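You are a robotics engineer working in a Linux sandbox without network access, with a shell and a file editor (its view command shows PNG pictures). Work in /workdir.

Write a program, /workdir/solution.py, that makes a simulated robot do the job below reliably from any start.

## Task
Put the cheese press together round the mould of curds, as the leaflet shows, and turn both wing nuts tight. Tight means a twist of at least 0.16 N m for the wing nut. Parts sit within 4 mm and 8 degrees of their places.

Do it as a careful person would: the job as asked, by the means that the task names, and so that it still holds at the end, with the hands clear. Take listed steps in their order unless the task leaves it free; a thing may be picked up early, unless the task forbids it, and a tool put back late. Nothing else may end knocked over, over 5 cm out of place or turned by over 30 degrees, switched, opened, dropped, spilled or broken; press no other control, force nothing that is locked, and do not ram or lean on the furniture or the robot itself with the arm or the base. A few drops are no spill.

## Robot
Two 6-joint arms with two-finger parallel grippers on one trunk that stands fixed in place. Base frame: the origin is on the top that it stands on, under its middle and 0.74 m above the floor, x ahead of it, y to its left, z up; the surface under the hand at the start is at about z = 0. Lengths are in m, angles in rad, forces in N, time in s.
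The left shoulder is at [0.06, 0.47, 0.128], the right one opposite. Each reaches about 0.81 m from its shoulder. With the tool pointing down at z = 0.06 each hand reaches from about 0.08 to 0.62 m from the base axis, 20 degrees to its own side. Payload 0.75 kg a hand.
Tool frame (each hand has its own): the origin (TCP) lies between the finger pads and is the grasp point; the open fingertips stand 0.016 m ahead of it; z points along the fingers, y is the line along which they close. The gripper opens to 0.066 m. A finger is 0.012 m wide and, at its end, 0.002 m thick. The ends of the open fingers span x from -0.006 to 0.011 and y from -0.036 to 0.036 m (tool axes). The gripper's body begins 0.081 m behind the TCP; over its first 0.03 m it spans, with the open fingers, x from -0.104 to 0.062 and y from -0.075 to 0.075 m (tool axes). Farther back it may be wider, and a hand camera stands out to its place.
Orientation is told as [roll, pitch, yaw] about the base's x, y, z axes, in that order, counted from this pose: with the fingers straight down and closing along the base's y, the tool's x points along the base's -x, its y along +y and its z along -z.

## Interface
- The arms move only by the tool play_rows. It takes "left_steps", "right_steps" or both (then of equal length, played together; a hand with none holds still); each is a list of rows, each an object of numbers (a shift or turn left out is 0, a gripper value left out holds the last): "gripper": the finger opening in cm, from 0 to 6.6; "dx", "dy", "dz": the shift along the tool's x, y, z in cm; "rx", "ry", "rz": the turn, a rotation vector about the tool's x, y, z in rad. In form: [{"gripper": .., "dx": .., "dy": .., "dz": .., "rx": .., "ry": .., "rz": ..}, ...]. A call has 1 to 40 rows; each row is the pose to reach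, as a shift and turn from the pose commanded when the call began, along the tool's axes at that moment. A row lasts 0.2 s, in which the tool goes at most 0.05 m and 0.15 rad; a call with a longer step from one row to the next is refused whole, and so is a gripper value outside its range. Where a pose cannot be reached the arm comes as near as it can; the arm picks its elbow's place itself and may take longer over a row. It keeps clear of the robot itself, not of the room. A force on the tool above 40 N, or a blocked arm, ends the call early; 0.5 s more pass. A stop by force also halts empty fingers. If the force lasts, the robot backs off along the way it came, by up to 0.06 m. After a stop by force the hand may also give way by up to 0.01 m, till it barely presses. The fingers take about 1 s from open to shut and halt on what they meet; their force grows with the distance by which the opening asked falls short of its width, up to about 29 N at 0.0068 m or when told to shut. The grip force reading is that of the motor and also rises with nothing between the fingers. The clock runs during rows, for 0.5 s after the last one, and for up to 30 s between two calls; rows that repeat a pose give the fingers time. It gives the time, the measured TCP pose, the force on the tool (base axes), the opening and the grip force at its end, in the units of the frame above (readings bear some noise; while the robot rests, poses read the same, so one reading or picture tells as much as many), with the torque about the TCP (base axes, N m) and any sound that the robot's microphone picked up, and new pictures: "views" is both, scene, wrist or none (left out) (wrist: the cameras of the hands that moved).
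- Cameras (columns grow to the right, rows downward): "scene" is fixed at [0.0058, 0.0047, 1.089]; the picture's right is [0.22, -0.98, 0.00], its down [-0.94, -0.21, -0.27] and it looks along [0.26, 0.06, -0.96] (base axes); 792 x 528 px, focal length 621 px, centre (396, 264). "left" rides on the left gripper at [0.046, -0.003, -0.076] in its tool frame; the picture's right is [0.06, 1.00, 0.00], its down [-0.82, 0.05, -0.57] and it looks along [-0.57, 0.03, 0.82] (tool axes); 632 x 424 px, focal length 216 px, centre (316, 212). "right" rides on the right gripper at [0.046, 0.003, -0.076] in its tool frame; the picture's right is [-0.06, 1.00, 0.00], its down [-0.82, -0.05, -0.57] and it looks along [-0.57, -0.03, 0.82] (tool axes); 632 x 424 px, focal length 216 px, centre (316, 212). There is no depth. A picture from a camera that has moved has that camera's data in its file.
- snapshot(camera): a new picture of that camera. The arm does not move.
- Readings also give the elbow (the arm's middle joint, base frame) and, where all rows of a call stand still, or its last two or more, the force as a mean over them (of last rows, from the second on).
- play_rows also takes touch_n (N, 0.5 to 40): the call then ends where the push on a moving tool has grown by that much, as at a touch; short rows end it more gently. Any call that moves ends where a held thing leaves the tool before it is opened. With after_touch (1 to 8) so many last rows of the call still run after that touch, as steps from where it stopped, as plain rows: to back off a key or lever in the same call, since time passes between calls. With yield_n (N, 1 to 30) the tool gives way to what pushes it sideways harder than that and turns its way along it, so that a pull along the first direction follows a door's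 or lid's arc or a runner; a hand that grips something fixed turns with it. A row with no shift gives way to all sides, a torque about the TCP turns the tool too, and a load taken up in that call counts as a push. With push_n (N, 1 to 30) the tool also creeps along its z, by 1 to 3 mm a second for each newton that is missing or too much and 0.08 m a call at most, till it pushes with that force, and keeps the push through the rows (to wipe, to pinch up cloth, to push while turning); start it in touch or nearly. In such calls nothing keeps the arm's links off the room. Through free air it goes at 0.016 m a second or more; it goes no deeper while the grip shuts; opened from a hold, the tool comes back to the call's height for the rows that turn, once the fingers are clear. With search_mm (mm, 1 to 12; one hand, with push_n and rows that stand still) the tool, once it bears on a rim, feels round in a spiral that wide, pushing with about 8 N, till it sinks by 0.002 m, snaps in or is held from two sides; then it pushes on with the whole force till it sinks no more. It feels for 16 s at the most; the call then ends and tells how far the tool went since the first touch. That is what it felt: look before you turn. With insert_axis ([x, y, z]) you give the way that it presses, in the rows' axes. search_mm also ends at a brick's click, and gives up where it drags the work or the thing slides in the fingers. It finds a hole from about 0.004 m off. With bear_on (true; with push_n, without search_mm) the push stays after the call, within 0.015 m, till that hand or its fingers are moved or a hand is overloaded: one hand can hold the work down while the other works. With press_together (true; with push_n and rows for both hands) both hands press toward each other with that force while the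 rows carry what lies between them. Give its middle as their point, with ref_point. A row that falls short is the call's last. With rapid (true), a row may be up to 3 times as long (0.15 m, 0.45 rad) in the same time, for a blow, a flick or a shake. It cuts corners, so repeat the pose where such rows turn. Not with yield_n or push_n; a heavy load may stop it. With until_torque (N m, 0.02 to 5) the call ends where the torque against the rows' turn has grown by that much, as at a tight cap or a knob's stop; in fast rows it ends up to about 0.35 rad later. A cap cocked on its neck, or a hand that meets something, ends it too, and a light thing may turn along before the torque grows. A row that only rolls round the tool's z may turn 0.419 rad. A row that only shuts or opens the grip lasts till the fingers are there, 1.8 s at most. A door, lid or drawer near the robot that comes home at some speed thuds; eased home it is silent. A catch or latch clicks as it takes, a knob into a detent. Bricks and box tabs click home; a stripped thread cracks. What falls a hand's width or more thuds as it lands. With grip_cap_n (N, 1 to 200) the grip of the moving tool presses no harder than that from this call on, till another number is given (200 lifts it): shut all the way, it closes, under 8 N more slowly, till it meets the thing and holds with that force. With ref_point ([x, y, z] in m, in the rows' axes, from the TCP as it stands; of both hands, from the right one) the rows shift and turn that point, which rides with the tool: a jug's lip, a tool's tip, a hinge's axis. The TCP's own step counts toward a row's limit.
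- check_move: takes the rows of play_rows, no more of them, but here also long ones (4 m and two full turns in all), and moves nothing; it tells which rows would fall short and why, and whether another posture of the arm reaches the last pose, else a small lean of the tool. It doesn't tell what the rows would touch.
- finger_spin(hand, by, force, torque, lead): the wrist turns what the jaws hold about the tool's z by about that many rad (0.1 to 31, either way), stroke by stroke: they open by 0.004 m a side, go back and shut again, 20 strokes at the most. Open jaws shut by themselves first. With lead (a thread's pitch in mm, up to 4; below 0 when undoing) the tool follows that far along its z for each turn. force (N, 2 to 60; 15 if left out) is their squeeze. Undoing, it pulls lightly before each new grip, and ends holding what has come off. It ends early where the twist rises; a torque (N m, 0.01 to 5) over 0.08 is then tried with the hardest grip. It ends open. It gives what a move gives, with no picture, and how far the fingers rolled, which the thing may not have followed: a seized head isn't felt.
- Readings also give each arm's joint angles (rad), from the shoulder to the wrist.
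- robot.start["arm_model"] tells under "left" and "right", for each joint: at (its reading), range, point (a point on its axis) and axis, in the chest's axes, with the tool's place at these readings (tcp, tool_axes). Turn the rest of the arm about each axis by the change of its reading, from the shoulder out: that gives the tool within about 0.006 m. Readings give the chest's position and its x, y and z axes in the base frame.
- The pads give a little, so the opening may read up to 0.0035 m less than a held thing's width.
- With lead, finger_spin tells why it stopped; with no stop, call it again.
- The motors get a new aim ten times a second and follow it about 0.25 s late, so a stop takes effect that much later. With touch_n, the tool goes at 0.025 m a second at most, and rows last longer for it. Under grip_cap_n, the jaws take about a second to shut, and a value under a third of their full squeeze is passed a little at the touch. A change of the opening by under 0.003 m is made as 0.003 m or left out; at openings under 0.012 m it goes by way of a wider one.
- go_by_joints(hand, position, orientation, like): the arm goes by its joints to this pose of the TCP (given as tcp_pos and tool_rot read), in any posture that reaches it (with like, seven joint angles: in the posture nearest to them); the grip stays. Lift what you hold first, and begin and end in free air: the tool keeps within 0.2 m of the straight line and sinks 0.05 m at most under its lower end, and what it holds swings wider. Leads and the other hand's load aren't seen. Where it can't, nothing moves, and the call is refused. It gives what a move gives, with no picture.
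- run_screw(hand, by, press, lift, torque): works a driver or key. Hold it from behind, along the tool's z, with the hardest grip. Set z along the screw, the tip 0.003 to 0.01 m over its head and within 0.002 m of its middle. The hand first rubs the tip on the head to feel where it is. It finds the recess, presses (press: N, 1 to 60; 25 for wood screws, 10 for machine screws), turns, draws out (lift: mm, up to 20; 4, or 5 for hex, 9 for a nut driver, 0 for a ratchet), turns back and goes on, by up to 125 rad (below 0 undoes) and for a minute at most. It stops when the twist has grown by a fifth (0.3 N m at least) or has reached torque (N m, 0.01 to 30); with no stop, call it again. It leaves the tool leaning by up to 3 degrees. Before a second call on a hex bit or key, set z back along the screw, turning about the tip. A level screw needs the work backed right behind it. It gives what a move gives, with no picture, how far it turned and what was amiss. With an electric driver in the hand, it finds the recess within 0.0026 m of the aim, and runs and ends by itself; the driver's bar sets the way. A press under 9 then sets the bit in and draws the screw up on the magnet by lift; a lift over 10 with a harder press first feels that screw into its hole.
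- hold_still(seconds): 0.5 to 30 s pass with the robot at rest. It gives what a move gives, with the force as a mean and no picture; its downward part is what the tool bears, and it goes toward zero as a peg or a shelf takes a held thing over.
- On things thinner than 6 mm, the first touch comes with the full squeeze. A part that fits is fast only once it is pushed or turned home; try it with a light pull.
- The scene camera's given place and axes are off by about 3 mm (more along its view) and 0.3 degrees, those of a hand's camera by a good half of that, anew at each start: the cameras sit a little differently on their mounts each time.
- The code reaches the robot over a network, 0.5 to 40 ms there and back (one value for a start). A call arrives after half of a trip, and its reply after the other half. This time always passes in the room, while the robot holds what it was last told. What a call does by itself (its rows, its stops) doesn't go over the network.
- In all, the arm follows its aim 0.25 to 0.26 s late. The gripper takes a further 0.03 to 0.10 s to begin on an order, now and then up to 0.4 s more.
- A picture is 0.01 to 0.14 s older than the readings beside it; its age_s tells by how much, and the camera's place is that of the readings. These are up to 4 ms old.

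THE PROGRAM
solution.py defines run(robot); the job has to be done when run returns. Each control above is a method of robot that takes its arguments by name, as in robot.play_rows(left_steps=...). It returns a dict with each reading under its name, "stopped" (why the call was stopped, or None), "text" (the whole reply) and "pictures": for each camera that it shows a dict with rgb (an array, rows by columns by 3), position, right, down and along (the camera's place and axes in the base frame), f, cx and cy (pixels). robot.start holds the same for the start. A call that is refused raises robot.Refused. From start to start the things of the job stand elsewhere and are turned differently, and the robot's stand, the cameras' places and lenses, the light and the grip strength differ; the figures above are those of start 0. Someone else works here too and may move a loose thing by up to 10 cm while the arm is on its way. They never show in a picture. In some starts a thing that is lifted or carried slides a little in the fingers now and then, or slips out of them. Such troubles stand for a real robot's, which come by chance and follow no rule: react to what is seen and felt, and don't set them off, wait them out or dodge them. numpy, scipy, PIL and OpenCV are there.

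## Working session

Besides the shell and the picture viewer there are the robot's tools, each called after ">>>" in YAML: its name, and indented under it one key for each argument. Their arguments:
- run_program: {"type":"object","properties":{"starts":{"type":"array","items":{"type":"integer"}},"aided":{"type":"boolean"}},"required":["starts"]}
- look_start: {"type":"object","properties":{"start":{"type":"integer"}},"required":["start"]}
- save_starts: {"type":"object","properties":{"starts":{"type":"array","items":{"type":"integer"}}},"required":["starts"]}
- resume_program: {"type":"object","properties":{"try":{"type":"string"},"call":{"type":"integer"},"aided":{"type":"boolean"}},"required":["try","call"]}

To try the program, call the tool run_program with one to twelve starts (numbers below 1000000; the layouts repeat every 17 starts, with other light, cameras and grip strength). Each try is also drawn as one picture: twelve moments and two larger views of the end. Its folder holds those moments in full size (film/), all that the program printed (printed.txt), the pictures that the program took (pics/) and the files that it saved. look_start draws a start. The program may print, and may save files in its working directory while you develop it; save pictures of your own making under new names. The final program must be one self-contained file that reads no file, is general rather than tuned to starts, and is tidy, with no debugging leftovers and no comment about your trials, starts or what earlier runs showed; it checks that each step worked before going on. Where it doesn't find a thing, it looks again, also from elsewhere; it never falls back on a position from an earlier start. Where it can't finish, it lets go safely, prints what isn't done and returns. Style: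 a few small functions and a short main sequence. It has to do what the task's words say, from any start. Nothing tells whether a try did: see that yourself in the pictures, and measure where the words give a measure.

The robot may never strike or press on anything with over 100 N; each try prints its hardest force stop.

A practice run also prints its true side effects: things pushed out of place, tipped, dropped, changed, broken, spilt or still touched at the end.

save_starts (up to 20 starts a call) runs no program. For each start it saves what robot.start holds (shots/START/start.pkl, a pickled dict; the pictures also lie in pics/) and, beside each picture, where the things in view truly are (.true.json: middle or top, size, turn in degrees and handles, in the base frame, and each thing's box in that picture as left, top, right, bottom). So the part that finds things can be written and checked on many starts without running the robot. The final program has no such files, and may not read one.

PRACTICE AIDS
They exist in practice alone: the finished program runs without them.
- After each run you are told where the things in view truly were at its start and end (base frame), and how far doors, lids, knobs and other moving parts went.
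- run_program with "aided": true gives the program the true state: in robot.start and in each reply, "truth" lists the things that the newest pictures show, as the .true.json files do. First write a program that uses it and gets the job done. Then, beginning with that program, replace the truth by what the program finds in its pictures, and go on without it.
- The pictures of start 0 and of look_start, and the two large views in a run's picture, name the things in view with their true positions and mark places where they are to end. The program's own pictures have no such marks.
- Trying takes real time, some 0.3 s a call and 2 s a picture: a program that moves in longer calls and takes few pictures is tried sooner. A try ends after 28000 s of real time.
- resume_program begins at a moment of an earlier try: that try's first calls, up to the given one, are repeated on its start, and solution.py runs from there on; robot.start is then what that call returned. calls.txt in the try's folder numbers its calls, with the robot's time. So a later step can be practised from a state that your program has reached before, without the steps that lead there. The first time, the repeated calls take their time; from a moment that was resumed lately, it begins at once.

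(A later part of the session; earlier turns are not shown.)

```bash
cd /workdir && cat src/c_sight.py src/f_calibrate.py
```

```text
# ---------------------------------------------------------------- pictures

def sample(image, pixels):
    pixels = pixels.astype(np.float32)
    return cv2.remap(image, pixels[..., 0], pixels[..., 1], cv2.INTER_LINEAR, borderMode=cv2.BORDER_REPLICATE)


def camera_pose(picture):
    axes = np.array([picture["right"], picture["down"], picture["along"]], float).T
    return pose(picture["position"], turn(cv2.Rodrigues(axes)[0]))


class Camera:
    """The lens of a picture at pose T, and the things in front of it, posed relative to it."""

    def __init__(self, picture, T, front=()):
        self.T, self.front = T, [(shape, inv(T) @ P) for shape, P in front]
        self.f, self.centre = picture["f"], np.array([picture["cx"], picture["cy"]]) - 0.5
        self.size = np.array(np.shape(picture["rgb"])[1::-1])

    def project(self, points):
        local = apply(inv(self.T), points)
        depth = local[..., 2]
        return self.centre + self.f * local[..., :2] / np.maximum(depth, 1e-4)[..., None], depth

    def rays(self, pixels):
        """Directions through pixels, scaled to a depth of one."""
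        flat = (np.asarray(pixels) - self.centre) / self.f
        return np.concatenate([flat, np.ones_like(flat[..., :1])], -1) @ self.T[:3, :3].T

    def shows(self, pixels, border=4):
        return ((pixels > border) & (pixels < self.size - 1 - border)).all(-1)

    def hiders(self, others):
        return [(shape, self.T @ P) for shape, P in self.front] + list(others)

    def cast(self, pixels, things):
        """The depth and colour of the first solid that each pixel's ray meets."""
        rays = self.rays(pixels)
        depth, colour = np.full(len(rays), np.inf), np.full(len(rays), "table", object)
        for shape, T in things:
            eye, local = apply(inv(T), self.T[:3, 3]), rays @ T[:3, :3]
            for solid in shape:
                if solid.flat:
                    continue
                slope = local @ solid.planes[:, :3].T + 1e-12
                t = -(solid.planes[:, :3] @ eye + solid.planes[:, 3]) / slope
                enter, leave = np.where(slope < 0, t, 0).max(1), np.where(slope > 0, t, 9).min(1)
                hit = (enter < leave) & (enter < depth)
                depth[hit], colour[hit] = enter[hit], solid.colour
        return depth, colour


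class View(Camera):
    """A picture with its colours taken relative to the table's."""

    def __init__(self, picture, T=None, front=(), table=None):
        super().__init__(picture, camera_pose(picture) if T is None else T, front)
        self.image = np.asarray(picture["rgb"], np.float32)
        smooth = cv2.GaussianBlur(self.image, (0, 0), 0.7)
        red, green, blue = cv2.split(np.log(smooth + 8))
        a, b, self.light = red - green, blue - green, smooth.max(2)
        if table is None:
            greenish = (a < -0.12) & (abs(b + 0.2) < 0.25) & (abs(self.light - 150) < 85)
            table = np.median(a[greenish]), np.median(b[greenish])
        self.table, self.a, self.b = table, a - table[0], b - table[1]
        self.maps = {}

    def likeness(self, colour):
        """For each pixel, from 0 to 1, how well it matches a colour."""
        if colour not in self.maps:
            if colour is None:
                like = 0 * self.light
            elif colour == "black":
                like = np.clip((70 - self.light) / 25, 0, 1)
            else:
                a, b, wide_a, wide_b = COLOURS[colour]
                like = np.exp(-0.5 * (((self.a - a) / wide_a) ** 2 + ((self.b - b) / wide_b) ** 2) ** 2)
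                like *= np.clip((self.light - 18) / 20, 0, 1)
            self.maps[colour] = like.astype(np.float32)
        return self.maps[colour]


class Outline:
    """The visible outline of a shape in a view: points on the shape, pixels, normals, colours."""

    def __init__(self, view, shape, T, others=(), spacing=3.0):
        pieces = [self.trace(view, solid, T, spacing) for solid in shape]
        pieces = [piece for piece in pieces if piece] or [(np.zeros((0, 3)), np.zeros((0, 2)), [], [])]
        points, normals, colours, flats = (np.concatenate(column) for column in zip(*pieces))
        pixels, depth = view.project(apply(T, points))
        seen = view.shows(pixels)
        behind, beyond = view.cast(pixels + normals, [(shape, T)])
        seen &= (behind > depth - 2.5 * MM) & ((beyond != colours) | (behind > depth + 4 * MM) | (flats != 0))
        for offset in (-2, 3):
            seen &= view.cast(pixels + offset * normals, view.hiders(others))[0] > depth - 3 * MM
        self.points, self.pixels = points[seen], pixels[seen]
        self.colours = colours[seen]
        self.normals = normals[seen] * np.where(flats[seen] == HOLE, -1, 1)[:, None]

    @staticmethod
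    def trace(view, solid, T, spacing):
        pixels, depth = view.project(apply(T, solid.corners))
        if depth.min() < 0.012:
            return None
        order = cv2.convexHull(pixels.astype(np.float32), returnPoints=False).ravel()
        order = np.r_[order, order[0]]
        sides = np.diff(pixels[order], axis=0)
        lengths = norm(sides, axis=1) + 1e-9
        n = int(np.clip(lengths.sum() / spacing, 6, 160))
        at = np.interp((np.arange(n) + 0.5) / n * lengths.sum(), np.r_[0, lengths.cumsum()], np.arange(len(order)))
        k, share = at.astype(int), at % 1
        a, b = order[k], order[k + 1]
        share = (share * depth[a] / (share * depth[a] + (1 - share) * depth[b]))[:, None]
        normals = sides[k][:, ::-1] * [1, -1] / lengths[k, None]
        points = solid.corners[a] * (1 - share) + solid.corners[b] * share
        return points, normals, np.full(n, solid.colour, object), np.full(n, solid.flat)

    def along(self, view, pixels):
        """How well pixels (one row for each outline point) match that point's colour."""
        like = np.zeros(pixels.shape[:2], np.float32)
        for colour in set(self.colours):
            rows = self.colours == colour
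            like[rows] = sample(view.likeness(colour), pixels[rows])
        return like

    def scan(self, view, reach):
        """Steps along each normal, the picture's slope there and, at its peaks, how much each looks like the edge."""
        steps = np.arange(-reach - 2.5, reach + 2.6, 0.5)
        line = self.pixels[:, None] + steps[:, None] * self.normals[:, None]
        side = self.normals[:, None, ::-1] * [1, -1]
        profile = sum(sample(view.image, line + k * side) for k in (-1, 0, 1)) / 3
        slope = norm(gaussian_filter1d(profile, 1.2, axis=1, order=1), axis=2)
        like = self.along(view, line)
        inside, outside = np.roll(like, 4, 1), np.roll(like, -4, 1)
        trust = np.clip(0.2 + 0.2 * inside + inside - outside, 0.02, 1)
        shiny = np.isin(self.colours, [None, "steel"])
        trust[shiny] = 0.4 + 0.3 * trust[shiny] * (self.colours[shiny] == "steel")[:, None]
        trust *= np.clip(slope / 6, 0, 1)
        peak = (slope >= np.roll(slope, 1, 1)) & (slope > np.roll(slope, -1, 1)) & (abs(steps) <= reach)
        return steps, slope, peak * trust

    def edges(self, view, reach):
        """How far along each normal the picture's edge lies, and how much to trust it."""
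        steps, slope, trust = self.scan(view, reach)
        best = (trust * slope ** 0.5 * np.exp(-0.5 * (steps / reach) ** 2)).argmax(1).clip(1, len(steps) - 2)
        rows = np.arange(len(best))
        before, at, after = (slope[rows, best + k] for k in (-1, 0, 1))
        fine = np.clip(0.5 * (before - after) / np.minimum(before - 2 * at + after, -1e-6), -1, 1)
        return steps[best] + fine / 2, trust[rows, best]

    def linearise(self, view, T):
        """How far the outline has shifted along its normals, and how that changes with the shape's and the camera's pose."""
        points = apply(T, self.points)
        pixels, depth = view.project(points)
        flat = (pixels - view.centre) / view.f
        pull = np.c_[self.normals, -(self.normals * flat).sum(1)] * (view.f / depth)[:, None] @ view.T[:3, :3].T
        slopes = np.c_[pull, np.cross(points - T[:3, 3], pull), -pull, np.cross(pull, points - view.T[:3, 3])]
        return ((pixels - self.pixels) * self.normals).sum(1), slopes


class Fit:
    """A shape at a pose that may be off by spread (three shifts, three turns).

    Once refined, count is how many points of its outline were in view, support the share of them
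    that lay on edges, weakest that share among the points that fix it in its weakest level direction,
    and information what the pictures alone say about the pose.
    """

    def __init__(self, shape, T, spread):
        self.shape, self.T, self.spread = shape, T, spread
        self.count, self.support, self.weakest, self.information = 0, 0.0, 0.0, np.zeros((6, 6))


def refine(views, fits, others=(), reaches=(2.5, 2, 1.5), shake=(1e-6,) * 6):
    """Moves the fits, and the cameras within shake, till all outlines lie on the pictures' edges."""
    items = [*fits, *views]
    guesses = [item.T for item in items]
    prior = np.diag(1 / np.concatenate([fit.spread for fit in fits] + [shake] * len(views)) ** 2)
    slot = dict(zip(items, np.arange(len(prior)).reshape(-1, 6)))
    for reach in reaches:
        outlines = [(fit, view, Outline(view, fit.shape, fit.T, [*others, *((f.shape, f.T) for f in fits if f is not fit)]))
                    for fit in fits for view in views]
        outlines = [(fit, view, line, *line.edges(view, reach)) for fit, view, line in outlines if len(line.points) > 3]
        for _ in range(4):
            information, pull, hits = 0 * prior, np.zeros(len(prior)), {fit: [] for fit in fits}
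            for fit, view, line, offsets, trust in outlines:
                shift, slopes = line.linearise(view, fit.T)
                miss, both = offsets - shift, np.r_[slot[fit], slot[view]]
                weight = trust / (1 + (miss / max(0.5, reach / 4)) ** 2) / 0.4 ** 2
                # A whole outline may show a little too wide or too narrow; that tells nothing of its distance.
                weighted = (slopes - weight @ slopes / (weight.sum() + 1 / 0.4 ** 2)) * weight[:, None]
                information[np.ix_(both, both)] += weighted.T @ slopes
                pull[both] += weighted.T @ miss
                hits[fit].append(np.c_[(abs(miss) < 1) * np.clip(trust / 0.35, 0, 1), slopes[:, :2]])
            pull += prior @ np.concatenate([change(item.T, guess) for item, guess in zip(items, guesses)])
            for item, step in zip(items, np.linalg.solve(information + prior, pull).reshape(-1, 6)):
                item.T = moved(item.T, step[:3], step[3:])
    for fit in fits:
        hit, level = np.split(np.vstack(hits[fit] or [np.zeros((0, 3))]), [1], axis=1)
        level = abs(level / (norm(level, axis=1, keepdims=True) + 1e-9) @ ring(1, 0)[:12, :2].T) ** 4
        fit.count, fit.support = len(hit), hit.sum() / max(len(hit), 6)
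        fit.weakest = ((hit * level).sum(0) / np.maximum(level.sum(0), 1)).min()
        fit.information = information[np.ix_(slot[fit], slot[fit])]
    return fits[0]


def best_shift(view, shape, T, reach, others=()):
    """The shift in the picture, up to reach pixels, that lays the outline best on its colours."""
    outline = Outline(view, shape, T, others, spacing=5)
    if len(outline.points) < 6:
        return np.zeros(2)
    steps = np.linspace(-reach, reach, 2 * min(int(reach), 22) + 1)
    shifts = np.array(list(itertools.product(steps, steps)))
    band = 1.5 + steps[1] - steps[0]
    inside, outside = (outline.along(view, (outline.pixels + k * outline.normals)[:, None] + shifts)
                       for k in (-band, band))
    return shifts[((inside - outside).mean(0) - 0.03 * (norm(shifts, axis=1) / reach) ** 2).argmax()]


def search(views, fit, others=(), reach=9):
    """Moves a fit to where, among many poses within its spread, most of its outline meets edges."""
    lines = [(view, Outline(view, fit.shape, fit.T, others)) for view in views]
    lines = [(view, line) for view, line in lines if len(line.points) > 3]
    if not lines:
        return
    peaks = np.vstack([line.scan(view, reach)[2] for view, line in lines]) ** 0.5
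    slopes = np.vstack([line.linearise(view, fit.T)[1][:, :6] for view, line in lines]) * fit.spread
    steps, rows = np.arange(peaks.shape[1]), np.arange(len(peaks))
    random, best = np.random.default_rng(0), np.zeros((1, 6))
    for blur in (4, 2.8, 2, 1.6, 1.3, 1, 0.8, 0.7, 0.6):
        worth = (peaks[:, None] * np.exp(-0.5 * ((steps[:, None] - steps) / 2 / min(blur, 1.6)) ** 2).astype(np.float32)).max(2)
        scatter = np.linalg.cholesky(inv(np.eye(6) + 3 * slopes.T @ slopes / len(rows) / blur ** 2))
        tried = np.vstack([best, best[random.integers(len(best), size=1200)] + random.normal(size=(1200, 6)) @ scatter.T])
        at = np.clip(np.rint(2 * tried @ slopes.T + steps.mean()), 0, steps[-1]).astype(int)
        best = tried[np.argsort(0.002 * (tried ** 2).sum(1) - worth[rows, at].mean(1))[:int(40 * blur)]]
    fit.T = moved(fit.T, *np.split(best[0] * fit.spread, 2))


def locate(view, shape, T, spread, reach, others=(), slide=False):
    """Fits a shape whose place in the picture may be off by up to reach pixels; with slide it keeps its height."""
    while reach > 8:
        pixel, depth = view.project(T[:3, 3])
        eye, ray = view.T[:3, 3], view.rays(pixel + best_shift(view, shape, T, reach, others))
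        T = pose(eye + ray * ((T[2, 3] - eye[2]) / ray[2] if slide else depth), T[:3, :3])
        reach /= 4
    fit = Fit(shape, T, spread)
    search([view], fit, others)
    return refine([view], [fit], others)


# ---------------------------------------------------------------- calibration

class Calibration:
    """Finds how both arms differ from their readings, and where the base stands, from views of it."""

    def __init__(self, arms, base):
        self.arms, self.first, self.views = arms, base, []
        self.spread = np.r_[6 * MM, 6 * MM, 1 * DEG, UNUSUAL, UNUSUAL]
        self.values = np.zeros(len(self.spread))

    def add(self, arm, view, fit):
        floor = np.diag(np.repeat([0.25 * MM, 0.12 * DEG], 3) ** 2)
        weight = np.linalg.cholesky(inv(inv(fit.information + np.eye(6)) + floor)).T
        self.views.append((arm, arm.q, view.T, fit.T, weight))
        fitted = least_squares(self.misses, self.values, max_nfev=8)
        self.values = fitted.x
        return self.adopt(self.values)

    def adopt(self, values):
        base, *tunings = np.split(values * self.spread, [3, 3 + len(USUAL)])
        for arm, tuning in zip(self.arms, tunings):
            arm.tune(USUAL + tuning)
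        return moved(self.first, [*base[:2], 0], Z * base[2])

    def misses(self, values):
        base, misses = self.adopt(values), [values]
        for arm, q, camera, seen, weight in self.views:
            miss = weight @ change(seen, camera @ inv(arm.hand_at(q) @ arm.mount) @ base)
            misses.append(miss / (1 + miss @ miss / 60) ** 0.25)
        return np.concatenate(misses)


def base_views(room, arm):
    """Endless, widely differing hand poses from which the arm's camera sees the whole base."""
    obstacles, middle = room.obstacles(arm), room.base.T[:3, 3]
        for _ in range(3000):
            stance = arm.stance(pose(middle + room.random.uniform([-0.22, -0.05, 0.2], [0.1, 0.27, 0.3]) * [1, arm.sign, 1]))
            stance[3:] = (0, 1.3, 0, -1.3)[n % 4] + room.random.uniform(-0.6, 0.6), *room.random.uniform([-0.3, -0.1], [0.3, 0.8])
            T = arm.posed(stance)
            x, y, depth = apply(inv(T @ arm.mount), middle + 0.05 * Z)
            if (abs(x) < 0.5 * depth and -0.65 * depth < y < -0.15 * depth and arm.strain(T) < 1.6
                    and obstacles.distance(arm.body(T, OPEN)) >= 0.039):
                yield T
                break


def calibrate(room):
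    """Learns both arms' errors by looking at the base from all round."""
    calibration = Calibration(room.arms, room.base.T)
    for arm in room.arms:
        good = 0
        for T in itertools.islice(base_views(room, arm), 24):
            room.travel(arm, T)
            view, spread, others = arm.look(), [0.02] * 3 + [0.1] * 3, room.things(room.base)
            fit = locate(view, BASE, room.base.T, spread, 40 if good < 3 else 12, others)
            fit = locate(view, BASE, fit.T, spread, 0, others)
            if fit.support > 0.62 and fit.count > 120:
                room.move_base(calibration.add(arm, view, fit))
                good += 1
            if good == 10:
                break
        if good < 5:
            raise Setback("the %s arm could not be calibrated" % arm.side)
        room.park(arm)
```

```bash
cd /workdir && cat src/g_survey.py
```

```text
# ---------------------------------------------------------------- finding the parts

# Each part's main colour and the height at which it shows (mm); the gauge is known by its holder.
LOOKS = {
    "base": ("wood", 30), "bar": ("wood", 20), "mould": ("white", 60), "dish": ("blue", 15),
    "tray": ("tin", 5), "follower": ("wood", 12), "gauge": ("dark wood", 12), "block": ("dark wood", 30),
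    "spring": ("red", 22), "collar": ("brass", 8), "nut": ("steel", 10),
}
CELL = 0.003
TABLE = np.moveaxis(np.mgrid[-0.12:0.66:CELL, -0.6:0.6:CELL, 0:1][..., 0], 0, -1)
ON_TABLE = np.array([5 * MM, 5 * MM, 1 * MM, 0.25 * DEG, 0.25 * DEG, 7 * DEG])
# The ways in which a part may rest on the table, if not just upright.
LYING = pose([0, 0.011, 0.0078], turn(X * np.pi / 2))
TIPPED = pose(R=turn(X * 29 * DEG)) @ LYING
RESTS = {
    "gauge": [pose([0, 0.026, 0.002])],
    "spring": [np.eye(4), pose([0, 0.015, 0.0095], turn(X * np.pi / 2))],
    "nut": [LYING, np.eye(4)],
}
PAIRS = ("spring", "collar", "nut")


def from_above(view, colour, height):
    """How well each spot of a grid over the table, at that height, matches a colour."""
    pixels, depth = view.project(TABLE + height * Z)
    return sample(view.likeness(colour), pixels) * view.shows(pixels) * (depth > 0.05) * (depth < 0.0025 * view.f)


def guesses(view, kind, shape, count=8):
    """For the spots where a part's plan stands out most from the table, its poses there, the best first."""
    colour, height = LOOKS[kind]
    like, table = (from_above(view, name, height * MM).astype(np.float32) for name in (colour, "table"))
    poses, scores = [], []
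    for rest in RESTS.get(kind, [np.eye(4)]):
        for yaw in range(0, 1 if kind in ROUND and lean(rest) == 0 else 360, 12):
            poses.append(upright([0, 0, 0], yaw * DEG) @ rest)
            plan = np.zeros((101, 101), np.float32)
            for solid in shape:
                if solid.colour == colour:
                    cv2.fillConvexPoly(plan, cv2.convexHull(np.int32(apply(poses[-1], solid.corners)[:, 1::-1] / CELL + 50.5)), 1)
            rim = cv2.dilate(plan, np.ones((11, 11))) - cv2.dilate(plan, np.ones((3, 3)))
            contrast = cv2.filter2D(like, -1, plan / plan.sum() - rim / rim.sum())
            scores.append(contrast * (0.1 + cv2.filter2D(table, -1, rim / rim.sum())))
    scores = np.dstack(scores)
    best = scores.max(2)
    peaks = np.argwhere((best == cv2.dilate(best, np.ones((13, 13)))) & (best > 0.03))
    return [[moved(poses[n], TABLE[i, j]) for n in np.argsort(-scores[i, j])]
            for i, j in sorted(peaks, key=lambda ij: -best[tuple(ij)])[:count]]


def silhouette(view, shape, T):
    """A mask of the pixels that a shape covers, leaving out what stands high on it."""
    mask = np.zeros(view.size[::-1], np.uint8)
    for solid in shape:
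        pixels, depth = view.project(apply(T, solid.corners))
        if depth.min() > 0.02 and solid.corners[:, 2].min() < 0.03:
            cv2.fillConvexPoly(mask, cv2.convexHull(np.rint(pixels * 8).astype(np.int32)), 1, shift=3)
    return mask


def standing_out(view, shape, T, colour, others=()):
    """From 0 to 1, how well a shape shows in that colour, unhidden by others and with table round it."""
    mask, depth = silhouette(view, shape, T), view.project(T[:3, 3])[1]
    width = int(np.clip(0.006 * view.f / depth, 2, 12))
    near, far = (cv2.dilate(mask, cv2.getStructuringElement(cv2.MORPH_ELLIPSE, (k * width + 1,) * 2)) for k in (2, 4))
    inside, around = (np.argwhere(area)[::1 + area.sum() // 700] for area in (mask > 0, far > near))
    if min(len(inside), len(around)) < 12:
        return 0.0
    shown = (view.cast(inside[:, ::-1], view.hiders(others))[0] > depth - 0.02).mean()
    free = np.isinf(view.cast(around[:, ::-1], others)[0]) * (1 - view.likeness("black")[tuple(around.T)])
    table = (view.likeness("table")[tuple(around.T)] * free).sum() / max(free.sum(), 0.6 * len(around))
    return shown * (view.likeness(colour)[tuple(inside.T)].mean() * table) ** 0.5


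def is_gone(view, part):
    """Whether a view shows mostly bare table where a part was, and right beside that."""
    masks = [silhouette(view, part.shape, moved(part.T, shift)) > 0 for shift in [0 * Z, *ring(6, 0)[::4] * MM]]
    return all(mask.any() and view.likeness("table")[mask].mean() > 0.55 for mask in masks)


def slid(T, seen):
    """Pose T slid and turned on the table to where it was seen."""
    step = change(T, seen)
    return moved(T, step[:3] * [1, 1, 0], Z * step[5])


def sightings(room, view, kind):
    """Where a view shows a part of this kind on a free spot of the table, as (score, pose), the best first."""
    shape, colour, found = SHAPES[kind] + HOLDER * (kind == "gauge"), LOOKS[kind][0], []
    others = room.things() + [(CAMERA_POST[:1], np.eye(4))]
    taken = Obstacles([thing for thing in room.fixed + others if (thing[0], kind) != (HOLDER, "gauge")], table=False)
    for poses in guesses(view, kind, shape):
        if kind == "nut":
            poses.sort(key=lambda T: -standing_out(view, shape, T, colour))
        for T in poses[:10 if kind == "nut" else 3] if taken.distance(poses[0][None, :3, 3]) > 0 else []:
            reach = 0.012 * view.f / view.project(T[:3, 3])[1]
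            fit = locate(view, shape, T, ON_TABLE, reach, others, slide=True)
            found.append((fit.support * fit.weakest * standing_out(view, shape, fit.T, colour, others), slid(T, fit.T)))
    return sorted(found, key=lambda sighting: -sighting[0])


def missing(room, kind):
    return 1 + (kind in PAIRS) - sum(part.kind == kind for part in room.parts)


def notice(room, view, kind, least=0.1, ruled_out=()):
    """Adds the missing parts of a kind that a view shows, and returns them."""
    new = []
    for score, T in sightings(room, view, kind) if missing(room, kind) else []:
        apart = all(norm(T[:2, 3] - P[:2, 3]) > 0.035 for P in [*ruled_out, *(part.T for part in room.loose(kind))])
        if score > least and apart and missing(room, kind):
            new.append(Part(kind, T))
            room.parts.append(new[-1])
            note_seen(room, view, new[-1], score)
            if kind == "gauge":
                room.fixed = [thing for thing in room.fixed if thing[0] is not HOLDER] + [(HOLDER, T)]
    return new


def find_leaflet(view):
    """The middle of the leaflet's foot: where a leaning sheet fits best that is white inside and not round about."""
    def whiteness(points):
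        pixels = view.project(places[:, None] + np.array(points) * MM)[0]
        return (sample(view.likeness("white"), pixels) * view.shows(pixels)).mean(1)

    places, across = TABLE[::2, ::2].reshape(-1, 3), range(-200, 201, 20)
    inside = whiteness([(z / 2, y, z) for z in (8, 20, 60, 120) for y in across])
    outside = whiteness([(-10, y, 0) for y in across] + [(z / 2, y, z) for z in range(10, 130, 12) for y in (-225, 225)])
    return upright(places[(inside - outside).argmax()])


def overview(room):
    """The scene camera's view with both arms out of the way."""
    for arm in room.arms:
        room.park(arm)
    picture = room.robot.snapshot(camera="scene")["pictures"]["scene"]
    hands = [thing for arm in room.arms for thing in arm.shapes()]
    room.scene = View(picture, room.scene_error @ camera_pose(picture), hands)
    return room.scene


def viewpoints(room, arm, point, rises, distances):
    """Clear hand poses from which the camera shows a point, from within these elevations and distances."""
    obstacles = room.obstacles(arm)
    for _ in range(4000):
        side, dip, roll, rise, distance = room.random.uniform(*np.c_[[-np.pi, np.pi], [0.2, 0.62], [-0.4, 0.4], rises, distances])
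        R = turn(Z * side) @ turn(Y * (np.pi / 2 + rise)) @ turn(Z * (roll - np.pi / 2))
        T = pose(point - distance * R[:, 2], R @ turn(-X * dip)) @ inv(arm.mount)
        if arm.strain(T) < 2.2 and obstacles.distance(arm.body(T, OPEN)) >= 0.03:
            yield T


def close_look(room, point, distance):
    """A view of a point on the table, from as steeply above as an arm gets; None if neither gets there."""
    arms = sorted(room.arms, key=lambda arm: norm(arm.shoulder - point))
    for rises, arm in itertools.product(((1.15, 1.55), (0.7, 1.15)), arms):
        room.park(arm.other)
        poses = itertools.islice(viewpoints(room, arm, point, rises, (distance, distance + 0.06)), 8)
        if room.travel_to_any(arm, sorted(poses, key=arm.strain)):
            return arm.look()
    return None


def near_poses(part):
    """The poses that are easily taken for a loose part's, each with a roll about its axis.

    A lying nut may have tipped onto both of its wings, or rolled onto one.
    """
    poses = [(part.T, 0)]
    if part.kind == "nut" and lean(part.T) > 45 * DEG:
        spot = part.T @ inv(LYING if lean(part.T) < 105 * DEG else TIPPED)
        poses = [(spot @ LYING, roll * DEG) for roll in (0, -15, 15)] + [(spot @ TIPPED, 0)]
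    yaws = (0, -15, 15, -30, 30) if part.kind == "nut" else (0,)
    return [(moved(T, spin=Z * yaw * DEG), roll) for T, roll in poses for yaw in yaws]


def pin_down(room, view, part):
    """Corrects the place of a part on the table by a near view; tells whether it showed well.

    From low down, a nut shows only that it is there, not just how it lies.
    """
    others = room.things(part) + [thing for thing in room.fixed if thing[0] is HOLDER]
    fits = [(locate(view, part.shape, T @ upright(0, roll), ON_TABLE, 20, others), T, roll) for T, roll in near_poses(part)]
    fit, T, roll = max(fits, key=lambda found: found[0].support - 0.24 * abs(lean(found[1]) - lean(part.T)))
    note("pick", None, view, part, fit)
    shows = fit.support > 0.52 and (fit.weakest > 0.3 or part.kind == "gauge")
    if shows and (part.kind != "nut" or unit((view.T - part.T)[:3, 3])[2] > 0.55):
        part.T = slid(T, part.adopted(fit.T @ upright(0, -roll)))
    return shows


def inspect(room, part):
    """Finds a loose part anew from near by; returns what is found of its kind there."""
    view = close_look(room, part.T[:3, 3], 0.15 + 0.5 * part.size)
    room.parts.remove(part)
    found = notice(room, view, part.kind, 0.3 if part.kind in PAIRS else 0.2) if view else []
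    for new in found:
        pin_down(room, view, new)
    return found


def find(room, kind):
    """The loose parts of a kind, each checked from near by; while one is missing, the whole table is searched."""
    ruled_out, places = [], list(itertools.product((0.02, 0.22, 0.42), (-0.4, -0.14, 0.14, 0.4)))
    for place in [None, None, *places, None]:
        for _ in range(3):
            for part in [part for part in room.loose(kind) if not part.checked]:
                found = inspect(room, part)
                ruled_out += [] if found else [part.T]
                for new in found:
                    new.checked = norm(new.T[:3, 3] - part.T[:3, 3]) < 0.04
        if not missing(room, kind):
            break
        if place is None:
            notice(room, overview(room), kind, 0.05, ruled_out)
        elif view := close_look(room, np.array([*place, 0]), 0.27):
            notice(room, view, kind, 0.2)
    return room.loose(kind)


def find_press(room, view, T):
    """The pose of the base, with all that is fitted on it, in a view; it may have been moved from pose T."""
    press = joined(room.fitted(), np.eye(4))
    for reach, yaws in ((0, [0]), (90, range(-84, 91, 12))):
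        fits = [locate(view, press, moved(T, spin=Z * yaw * DEG), ON_TABLE, reach, slide=True) for yaw in yaws]
        best = max(fits, key=lambda fit: fit.support * fit.weakest)
        say("   press in scene", mm(change(T, best.T)), "%.2f/%.2f" % (best.support, best.weakest), level=2)
        if best.weakest > 0.4:
            return levelled(best.T, 0)
    raise Setback("the base cannot be found")


def has_moved(A, B, slack=1):
    return norm(change(A, B)[[0, 1, 5]] / [4 * MM, 4 * MM, 2 * DEG]) > slack


def look_round(room):
    """Checks from above that all things are where they were, and finds those that are not."""
    view = overview(room)
    if room.base and has_moved(room.base.T, T := find_press(room, view, room.base.T)):
        room.move_base(T)
    for kind in LOOKS:
        for part in room.loose(kind):
            part.checked = False
            if is_gone(view, part):
                room.parts.remove(part)
        notice(room, view, kind)


def survey(room):
    """Finds the leaflet and the base, and calibrates the arms and the scene camera on the base."""
    room.parts, room.base = [], None
    room.fixed = [thing for thing in room.fixed if thing[0] is not LEAFLET] + [(LEAFLET, find_leaflet(overview(room)))]
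    look_round(room)
    if not (room.loose("base") or find(room, "base")):
        raise Setback("the base cannot be found")
    room.base, = room.loose("base")
    room.base.seat = np.eye(4)
    room.base.T = before = find_press(room, overview(room), room.base.T)
    calibrate(room)
    if has_moved(before, find_press(room, overview(room), before)):
        raise Setback("the base was moved while the arms were being calibrated")
    room.scene_error = room.base.T @ inv(before) @ room.scene_error
    room.parts, room.home = [room.base], room.base.T


def take_stock(room):
    """Finds all loose parts, so that none of them is run into."""
    look_round(room)
    for kind in LOOKS:
        find(room, kind)
```

```bash
cd /workdir && cat src/h_handle.py
```

```text
# ---------------------------------------------------------------- planning how to carry a part

TILTS = (0, 12, 22, 32, 42, 52, 65, 78, -15, -30, -45, -55, -70)
LYING_TILTS = (0, 18, -18, 35, -35, 42, -42, 50, -50)
HOVER = 0.035
HUB = 15.4 * MM
Carry = namedtuple("Carry", "cost arm grip start end")


class Grip:
    """A way to hold a part, given in degrees and mm: the hand's tilt, the jaws' direction and place on the part,
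    how low the fingertips go, how much of the fingers bears on it, its width there and the opening beforehand.
    All that is told for the part as it rests when it is taken."""

    def __init__(self, tilt, direction, x, y, low, depth, width, opening, bank=0, rest=np.eye(4)):
        height = low + depth / 2 * np.cos(tilt * DEG) + 4.9 * abs(np.sin(tilt * DEG))
        R = turn(X * bank * DEG) @ turn(-Y * tilt * DEG) @ DOWN
        on_part = inv(rest) @ upright([0, 0, 0], direction * DEG) @ pose(np.array([x, y, height]) * MM, R)
        self.T = on_part @ pose(np.array([-PAD_X, 0, depth / 2 - 16]) * MM)
        self.cost, self.width, self.opening, self.lean = abs(x) / 80, width * MM, opening * MM, lean(rest)
        self.beyond = 3 * MM if low < 1 else 0  # fingertips that have to reach the table feel for it


def tilted(*ways, tilts=TILTS):
    return [Grip(tilt, *numbers) for tilt in tilts for numbers in ways]


def by_a_wing(rest, tilts):
    """Grips across the width of either wing of a lying nut; across both wings it would roll out of the jaws."""
    ways = []
    for side, flip in itertools.product((1, -1), (0, np.pi)):
        middle, tip = apply(rest, np.array([[side * 15.6, 0, 16.5], [side * 20.1, 0, 25.4]]) * MM)
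        direction = bearing(tip - middle) + flip
        x, y, _ = turn(-Z * direction) @ middle / MM
        ways.append((direction / DEG, x, y, 0.5, 10, 10.3, 26, 0, rest))
    return tilted(*ways, tilts=tilts)


# The grips with which each part is fitted.  A nut is held by its hub, on the wrist's axis, so that it can be turned.
GRIPS = {
    "tray": tilted(*((0, 0, side * 61.2, 3.5, 9, 3, 24, -side * 4.5) for side in (1, -1))),
    "dish": tilted(*((0, 0, side * 54.3, 12.5, 9.5, 3.5, 24) for side in (1, -1))),
    "mould": tilted(*((0, 0, side * 50.2, 56, 14, 3, 24) for side in (1, -1))),
    "follower": tilted((0, 0, 0, 14, 15, 26, 48)),
    "block": tilted((0, 0, 0, 15, 18, 48, 66)),
    "bar": tilted(*((0, x, 0, 5, 15, 36, 48) for x in (0, -25, 25, -55, 55))),
    "gauge": tilted((0, 0, 0, 52, 16, 8, 30), (90, 0, 0, 52, 16, 24, 44)),
    "spring": tilted((0, 0, 0, 14, 16, 19, 36)),
    "collar": tilted((0, 0, 0, 1, 7, 25, 42)),
    "nut": [Grip(0, 0, -PAD_X, 0, 3.5, 7.3, HUB / MM, 36)],
}
# More grips, for standing up or shifting a part that lies on its side.
TABLE_GRIPS = {
    "spring": tilted(*((side * 90, side * -7, 0, 2, 15, 19, 36, 0, RESTS["spring"][1]) for side in (1, -1)), tilts=LYING_TILTS),
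    "nut": by_a_wing(LYING, LYING_TILTS) + by_a_wing(TIPPED, LYING_TILTS[:3]),
}


def turns(kind, fitted=False):
    """The turns about its own axis that make no difference to a loose or a fitted part."""
    step = 15 if kind in ROUND or (kind == "nut" and fitted) else 180
    return [upright([0, 0, 0], angle * DEG) for angle in range(0, 360, step)]


def best_hold(arm, obstacles, hands, opening, rise):
    """The cost of the best of some hand poses from which the hand can also rise that far, and that pose."""
    slants = [0.6 * (np.pi - lean(hand)) ** 2 + 0.25 * (hand[2, 0] > 0.1) for hand in hands]
    strains = [max(arm.strain(hand), arm.strain(moved(hand, Z * rise))) + slant for hand, slant in zip(hands, slants)]
    best = (np.inf, None)
    for n in np.argsort(strains):
        if strains[n] >= best[0]:
            break
        bodies = [arm.body(moved(hands[n], Z * rise * share), opening, False) for share in (0, 0.5, 1)]
        bulk = [body[:len(HAND_SKIN)] for body in bodies]
        room = min(*map(obstacles.distance, bulk), bulk[0][:, 2].min())
        cost = strains[n] + 0.01 / max(room, 1e-6)
        if room > 0.005 and cost < best[0] and bodies[0][:, 2].min() > 0 and min(map(obstacles.distance, bodies)) > 0.0015:
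            best = (cost, hands[n])
    return best


def holds(room, part, T, rise=HOVER, fitted=False, among=None):
    """For each arm and grip that can hold a part at pose T, the cost and the hand's pose."""
    nest = [p for p in room.parts if fitted and (part.kind, p.kind) in (("dish", "tray"), ("follower", "mould"))]
    obstacles, found = Obstacles(room.fixed + room.things(part, *nest), table=False), {}
    grips = GRIPS[part.kind] + ([] if fitted else TABLE_GRIPS.get(part.kind, []))
    for arm, grip in itertools.product(room.arms, grips) if among is None else among:
        cost, hand = best_hold(arm, obstacles, [T @ twist @ grip.T for twist in turns(part.kind, fitted)], grip.opening, rise)
        if hand is not None:
            found[arm, grip] = cost + grip.cost + room.failed.count((arm, grip)), hand
    return found


def pick_holds(room, part, T, among=None):
    """The holds with which a part that rests on the table at pose T can be picked up."""
    among = among or itertools.product(room.arms, GRIPS[part.kind] + TABLE_GRIPS.get(part.kind, []))
    return holds(room, part, T, among=[(arm, grip) for arm, grip in among if abs(grip.lean - lean(T)) < 10 * DEG])


def carries(starts, ends):
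    """The ways to carry a part between two places, given its holds at both; the best first."""
    found = [Carry(starts[key][0] + 1.5 * ends[key][0], *key, starts[key][1], ends[key][1]) for key in starts if key in ends]
    return sorted(found, key=lambda carry: carry.cost)


def free_places(room, part):
    """Poses in which a part may rest on bare table, well clear of everything."""
    obstacles, rests = Obstacles(room.fixed + room.things(part), table=False), RESTS.get(part.kind, [np.eye(4)])
    patch = np.vstack([ring(20 + share * part.size / MM, 0) for share in (0, 0.25, 0.5)]) * MM
    for n in range(0 if part.kind == "gauge" else 3000):
        x, y, yaw = room.random.uniform([0.05, -0.38, -np.pi], [0.48, 0.38, np.pi])
        T = upright([x, y, 0], yaw) @ rests[n % len(rests)]
        table = sample(room.scene.likeness("table"), room.scene.project(patch + [x, y, 0])[0][None])
        if (table > 0.05).mean() > 0.93 and obstacles.distance(apply(T, part.skin)) > 0.035:
            yield T


def stopovers(room, part, ends):
    """The holds for putting a part down on the table where it can be taken anew and go on to these ends."""
    places = ((T, carries(pick_holds(room, part, T, ends), ends)) for T in itertools.islice(free_places(room, part), 400))
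    found = {}
    for T, onward in itertools.islice(((T, onward) for T, onward in places if onward), 60 if part.kind == "nut" else 12):
        for key, (cost, hand) in holds(room, part, T).items():
            if key not in found or cost + onward[0].cost < found[key][0]:
                found[key] = cost + onward[0].cost, hand
    return found


def has_way(room, part, carry, rise):
    """Whether the arm can get to a part and carry it on."""
    arm, above = carry.arm, moved(carry.start, Z * HOVER)
    if not room.route(arm, arm.hand, above, carry.grip.opening):
        return False
    arm.held, arm.grasp, before = part, inv(carry.start) @ part.T, part.T
    way = room.route(arm, above, moved(carry.end, Z * rise), carry.grip.width)
    arm.held, part.T = None, before
    return bool(way)


def plan_carry(room, part, starts, ends, rise):
    """The best next carry of a part, and whether it goes all the way; otherwise it ends on the table."""
    for stops in range(3):
        for carry in carries(starts, ends)[:8]:
            if has_way(room, part, carry, HOVER if stops else rise):
                return carry, not stops
        ends = stopovers(room, part, ends)
    raise Setback("no way is found to bring the %s to its place" % part.kind)


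# ---------------------------------------------------------------- picking up and putting down

IN_HAND = np.array([2 * MM] * 3 + [3 * DEG] * 3)


def in_hand(room, arm):
    """Checks by the hand's own camera how the part lies in the fingers; a clear change is taken over."""
    part, view = arm.held, arm.look()
    others = room.things(part)
    as_taken = refine([view], [Fit(part.shape, part.T, IN_HAND)], others)
    fit = locate(view, part.shape, part.T, IN_HAND, 14, others)
    note("in hand", arm, view, part, fit, level=2)
    if fit.weakest > 0.5 and fit.support > as_taken.support + 0.08:
        arm.grasp = inv(arm.hand) @ part.adopted(fit.T)


def check_grip(arm, width, name):
    say("gap", arm.gap, width, level=2)
    if not max(width - 0.005, SHUT) < arm.gap < width + 0.004:
        raise Setback("the %s is not in the fingers as it should be" % name)


def take(arm, part, hand, grip, rise=HOVER):
    """Lowers the open fingers round a part to that hand pose, shuts them and lifts it."""
    arm.settle(moved(hand, Z * 0.018), 1.2 * MM)
    left = arm.sink(moved(hand, -Z * grip.beyond), 3 * MM) - grip.beyond
    if left > 4.5 * MM:
        raise Setback("the fingers do not get round the %s" % part.kind)
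    if grip.beyond:
        arm.relax()
    arm.settle(moved(hand, Z * max(left, -grip.beyond)), 0.7 * MM, tries=5)
    say("at grasp", mm(change(arm.hand, hand)), level=2)
    arm.grasp = inv(arm.hand) @ part.T
    arm.grasp[1, 3] = (inv(hand) @ part.T)[1, 3]
    arm.set_gap(0.0)
    check_grip(arm, grip.width, part.kind)
    arm.held = part
    arm.go(moved(arm.hand, Z * rise), 0.01)
    check_grip(arm, grip.width, part.kind)


def pick(room, part, carry):
    """Takes a part off the table."""
    arm, on_part = carry.arm, inv(part.T) @ carry.start
    room.travel(arm, moved(carry.start, Z * HOVER), carry.grip.opening)
    for _ in range(2):
        if not pin_down(room, arm.look(), part) or abs(lean(part.T @ on_part) - lean(carry.start)) > 10 * DEG:
            raise Setback("the %s does not lie as it did" % part.kind)
        arm.go(moved(part.T @ on_part, Z * 0.02))
    part.origin = part.T
    take(arm, part, part.T @ on_part, carry.grip)


def let_go(arm):
    """Opens the fingers and takes them up and away."""
    arm.relax()
    arm.held = None
    arm.set_gap(min(OPEN, arm.gap + 0.014))
    arm.go(moved(arm.hand, Z * HOVER), 0.01)


def set_down(room, arm, T):
    """Puts the held part down on the table at pose T."""
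    part, hand = arm.held, T @ inv(arm.grasp)
    room.travel(arm, moved(hand, Z * HOVER))
    arm.go(moved(hand, Z * 0.012))
    arm.sink(moved(hand, -Z * 0.003), 2 * MM)
    part.T, part.checked = T, False
    let_go(arm)


def put_aside(room, arm):
    """Puts the held part back where it came from, or else on any free place."""
    part = arm.held
    room.park(arm.other)
    obstacles = Obstacles(room.fixed + room.things(part), table=False)
    for T in itertools.chain([part.origin], itertools.islice(free_places(room, part), 100)):
        hands = [T @ twist @ inv(arm.grasp) for twist in turns(part.kind)]
        hand = best_hold(arm, obstacles, hands, arm.gap + 0.014, HOVER)[1]
        if hand is not None and room.route(arm, arm.hand, moved(hand, Z * HOVER), arm.gap):
            return set_down(room, arm, hand @ arm.grasp)
    raise Setback("there is nowhere to put the %s down" % part.kind)


# ---------------------------------------------------------------- measuring on the press

SHAKE = np.repeat([3 * MM, 0.6 * DEG], 3)
ROUGH = np.array([4 * MM, 4 * MM, 3 * MM, 0.8 * DEG, 0.8 * DEG, 2 * DEG])
SEATED = np.array([1.2 * MM, 1.2 * MM, 0.5 * MM, 0.3 * DEG, 0.3 * DEG, 0.3 * DEG])
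CARRIED = np.array([2.5 * MM, 2.5 * MM, 2 * MM, 1.2 * DEG, 1.2 * DEG, 1.5 * DEG])


def telling(room, camera, part):
    """What a camera would learn about where a part is relative to the base, as an information matrix."""
    own, base = (Outline(camera, p.shape, p.T, room.things(p)).linearise(camera, p.T)[1] for p in (part, room.base))
    shift, eye = own[:, :3], np.vstack([own[:, 6:], base[:, 6:]])
    coupled = shift.T @ own[:, 6:]
    information = shift.T @ shift - coupled @ inv(eye.T @ eye + np.diag((2 * SHAKE) ** -2)) @ coupled.T
    ray = unit(part.T[:3, 3] - camera.T[:3, 3])
    across = np.eye(3) - np.outer(ray, ray)
    return across @ information @ across / 9 * (len(base) > 110)


def lookout(room, arm, part, known):
    """Moves an arm to where its camera adds most to what is known about a part's place, unless it is there."""
    def doubt(T):
        return np.trace(inv(known + telling(room, Camera(arm.lens, T @ arm.mount, arm.hiders(T)), part))[:2, :2])

    point, near = apply(part.T, part.skin.mean(0)) - 0.02 * Z, 0.11 + 0.4 * part.size
    poses = itertools.islice(viewpoints(room, arm, point, (0.1, 1.0), (near, near + 0.18)), 30)
    options, present = sorted(((doubt(T), T) for T in poses), key=lambda option: option[0]), doubt(arm.hand)
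    say("   lookout", len(options), "now %.1f" % (present ** .5 * 1e3), np.array([d for d, _ in options[:4]]) ** .5 * 1e3, level=2)
    room.travel_to_any(arm, [T for doubt, T in options[:8] if doubt < 0.8 * present])


def press_view(room, arm, part, slack):
    """A look at the press near a part, with the camera's pose made to agree with it; None if it does not show.

    Where the press shows farther from its known place than the slack allows, that place is corrected.
    """
    frame = [p for p in room.fitted() if p.kind in FRAME]
    view, others, pivot = arm.look(), room.things(*frame), pose(apply(inv(room.base.T), part.T[:3, 3]))
    shape, expected, fits = joined(frame, pivot), room.base.T @ pivot, []
    for reach in (0, 20, 45):
        fits.append(locate(view, shape, locate(view, shape, expected, ROUGH, reach, others).T, ROUGH, 0, others))
        if fits[-1].support > 0.82:
            break
    fit = max(fits, key=lambda fit: fit.support)
    say("   press in view", arm.side, slack, mm(change(expected, fit.T)), "%.2f/%.2f/%d" % (fit.support, fit.weakest, fit.count), len(fits), level=2)
    if fit.support < 0.68 or fit.count < 110:
        return None
    if has_moved(expected, fit.T, slack):
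        room.move_base(levelled(fit.T, pivot[2, 3]) @ inv(pivot))
    view.T = room.base.T @ pivot @ inv(fit.T) @ view.T
    return view


def press_views(room, part):
    """Views of a part on or over the press: from the hand that holds it, and from two sides by the free arms."""
    room.things()
    free = sorted((arm for arm in room.arms if not arm.held), key=lambda arm: norm((arm.hand - part.T)[:3, 3]))
    own = [press_view(room, arm, part, 0) for arm in room.arms if arm.held]
    views = [(view, inv(room.base.T) @ view.T) for view in own if view]
    wanted, known = len(views) + 2, np.diag(CARRIED[:3] ** -2)
    for arm in (free * 4)[:4]:
        lookout(room, arm, part, known)
        known = known + telling(room, Camera(arm.lens, arm.hand @ arm.mount, arm.hiders(arm.hand)), part)
        if view := press_view(room, arm, part, 2):
            views.append((view, inv(room.base.T) @ view.T))
        if len(views) == wanted:
            for view, on_base in views:
                view.T = room.base.T @ on_base
            return [view for view, _ in views]
    raise Setback("the base does not show where it should be")


def measure(room, part, least):
    """Finds how a part lies on or over the base, and the stack under it; tells whether that much of it showed."""
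    views = press_views(room, part)
    parts = [*room.fitted(), part]
    fits = [Fit(p.shape, p.T, CARRIED if p is part else SEATED * (1e-3 if p is room.base else 1)) for p in parts]
    for p, fit in zip(parts[1:], fits[1:]):
        search(views, fit, room.things(p))
    refine(views, fits, room.things(*parts), shake=SHAKE)
    note_all(room, views, parts, fits)
    for p, fit in zip(parts[:-1], fits):
        if p.kind in STACK and fit.weakest > 0.55 and fit.count > 150:
            p.seat = levelled(inv(room.base.T) @ p.adopted(fit.T), p.seat[2, 3])
    room.move_base(room.base.T)
    if fits[-1].support < least:
        return False
    part.T = part.adopted(fits[-1].T)
    for arm in room.arms:
        if arm.held is part:
            arm.grasp = inv(arm.hand) @ part.T
    return True


# ---------------------------------------------------------------- fitting a part

PECKS = [np.zeros(3), *ring(1.8, 0)[::4] * MM]


def lower(arm, entry, seated):
    """Lowers the held part through the hand poses at its guide's entry and at its seat; tells whether it got there.

    Wherever it comes to bear too soon, it is lifted a little and tried beside that spot.
    """
    depth, above = entry[2, 3] - seated[2, 3], 0.004
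    for shift in PECKS:
        arm.settle(moved(entry, shift + Z * above), 0.7 * MM)
        left = arm.sink(moved(entry, shift - Z * 0.006), 1.5 * MM) + depth - 0.006
        if left < depth - 0.005:
            left = arm.sink(moved(seated, shift - Z * MM), 3 * MM) - MM
        say("   peck", shift[:2] * 1e3, "left %.1f" % (left * 1e3))
        if left < min(5 * MM, depth / 2):
            return True
        above = left - depth + 0.004
    return False


def holds_fast(arm):
    """Whether what the hand grips withstands a light pull upwards."""
    arm.relax()
    start, edges = arm.hand, arm.edges
    for _ in range(2):
        arm.steer(moved(start, Z * 0.0045))
        say("   pull", (arm.hand - start)[:3, 3] * 1e3, arm.force)
    arm.edges = edges
    return arm.hand[2, 3] - start[2, 3] < 0.0018


def start_thread(arm, entry, seated):
    """Sets the held nut on its rod and turns it, here and there, till the thread holds it; tells whether it does."""
    for shift in PECKS:
        arm.settle(moved(entry, shift + Z * 0.004), 0.5 * MM)
        left = arm.sink(moved(seated, shift - Z * 0.005), 1 * MM)
        say("   peck", shift[:2] * 1e3, "left %.1f" % (left * 1e3), arm.force)
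        start = arm.aim[5]
        arm.roll(min(start, 0.3))
        arm.roll(arm.aim[5] + 2.4)
        say("   rolled", arm.force, arm.torque)
        if holds_fast(arm):
            return True
        arm.roll(start)
    return False


def lined_up(room, arm, planned, place, height):
    """The hand pose near the planned one that holds the part over a place on the base, at that height."""
    T = inv(room.base.T) @ planned @ arm.grasp
    yaw = bearing(T[:, 0]) - (wrap(bearing(T[:, 0]), np.pi) if arm.held.kind in ("bar", "gauge") else 0)
    return room.base.T @ upright([*place[:2, 3], height], yaw) @ inv(arm.grasp)


def insert(room, arm, planned, step):
    """Brings the held part to its seat."""
    part, guide = arm.held, next(part for part in room.fitted() if part.kind == step.guide)

    def at(height, place=None):
        return lined_up(room, arm, planned, guide.seat @ step.seat if place is None else place, height)

    room.begun = part, step
    room.travel(arm, at(step.entry + HOVER))
    for _ in range(4):
        in_hand(room, arm)
        arm.go(at(step.entry + 0.012))
        arm.settle(at(step.entry + 0.009), 1.5 * MM)
        if measure(room, part, 0.4):
            report(room, arm)
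            if part.kind == "nut":
                room.park(arm.other)
            if (start_thread if part.kind == "nut" else lower)(arm, at(step.entry), at(step.seat[2, 3], step.seat)):
                return
        room.things()
        arm.go(moved(arm.hand, Z * (step.entry + 0.025 - part.T[2, 3])), 0.01)
    raise Setback("the %s does not go in" % part.kind)


def on_seat(room, part, step):
    """The pose on the base at a step's seat, turned as the part is."""
    return upright(step.seat[:3, 3], bearing((inv(room.base.T) @ part.T)[:, 0]))


def count_as_fitted(room, part, seat):
    part.seat, room.begun = seat, None
    room.move_base(room.base.T)


def put_in(room, carry, step):
    """Seats the held part and lets go of it."""
    insert(room, carry.arm, carry.end, step)
    check_grip(carry.arm, carry.grip.width, step.kind)
    room.things()
    let_go(carry.arm)


def rise_at(step):
    return step.entry - step.seat[2, 3] + HOVER


def seat_again(room, part, step):
    """Takes a part that sits badly on the press and seats it again."""
    starts, ends = (holds(room, part, T, rise_at(step), True) for T in (part.T, room.base.T @ step.seat))
    for carry in carries(starts, ends)[:6]:
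        room.park(carry.arm.other)
        if room.route(carry.arm, carry.arm.hand, moved(carry.start, Z * HOVER), OPEN):
            room.travel(carry.arm, moved(carry.start, Z * HOVER), carry.grip.opening)
            take(carry.arm, part, carry.start, carry.grip, rise_at(step))
            return put_in(room, carry._replace(end=carry.start), step)
    raise Setback("the %s cannot be taken again" % part.kind)


def check_seat(room, part, step):
    """Looks at a part that was let go over its seat, and sees to it that it sits well."""
    room.parts += [] if part in room.parts else [part]
    for within in (2.5 * MM, 3.2 * MM, 4 * MM):
        part.T = room.base.T @ on_seat(room, part, step)
        if not (measure(room, part, 0.55) or measure(room, part, 0.5)):
            room.parts.remove(part)
            raise Setback("the %s does not show where it was put" % part.kind)
        report(room, None, part)
        T = inv(room.base.T) @ part.T
        off = change(step.seat, T)
        if part.kind == "nut" or (norm(off[:2]) < within and abs(off[2]) < 3.5 * MM and lean(T) < 5 * DEG):
            return count_as_fitted(room, part, levelled(T, step.seat[2, 3]) if part.kind in STACK else on_seat(room, part, step))
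        seat_again(room, part, step)
    raise Setback("the %s does not sit in its place" % part.kind)
```

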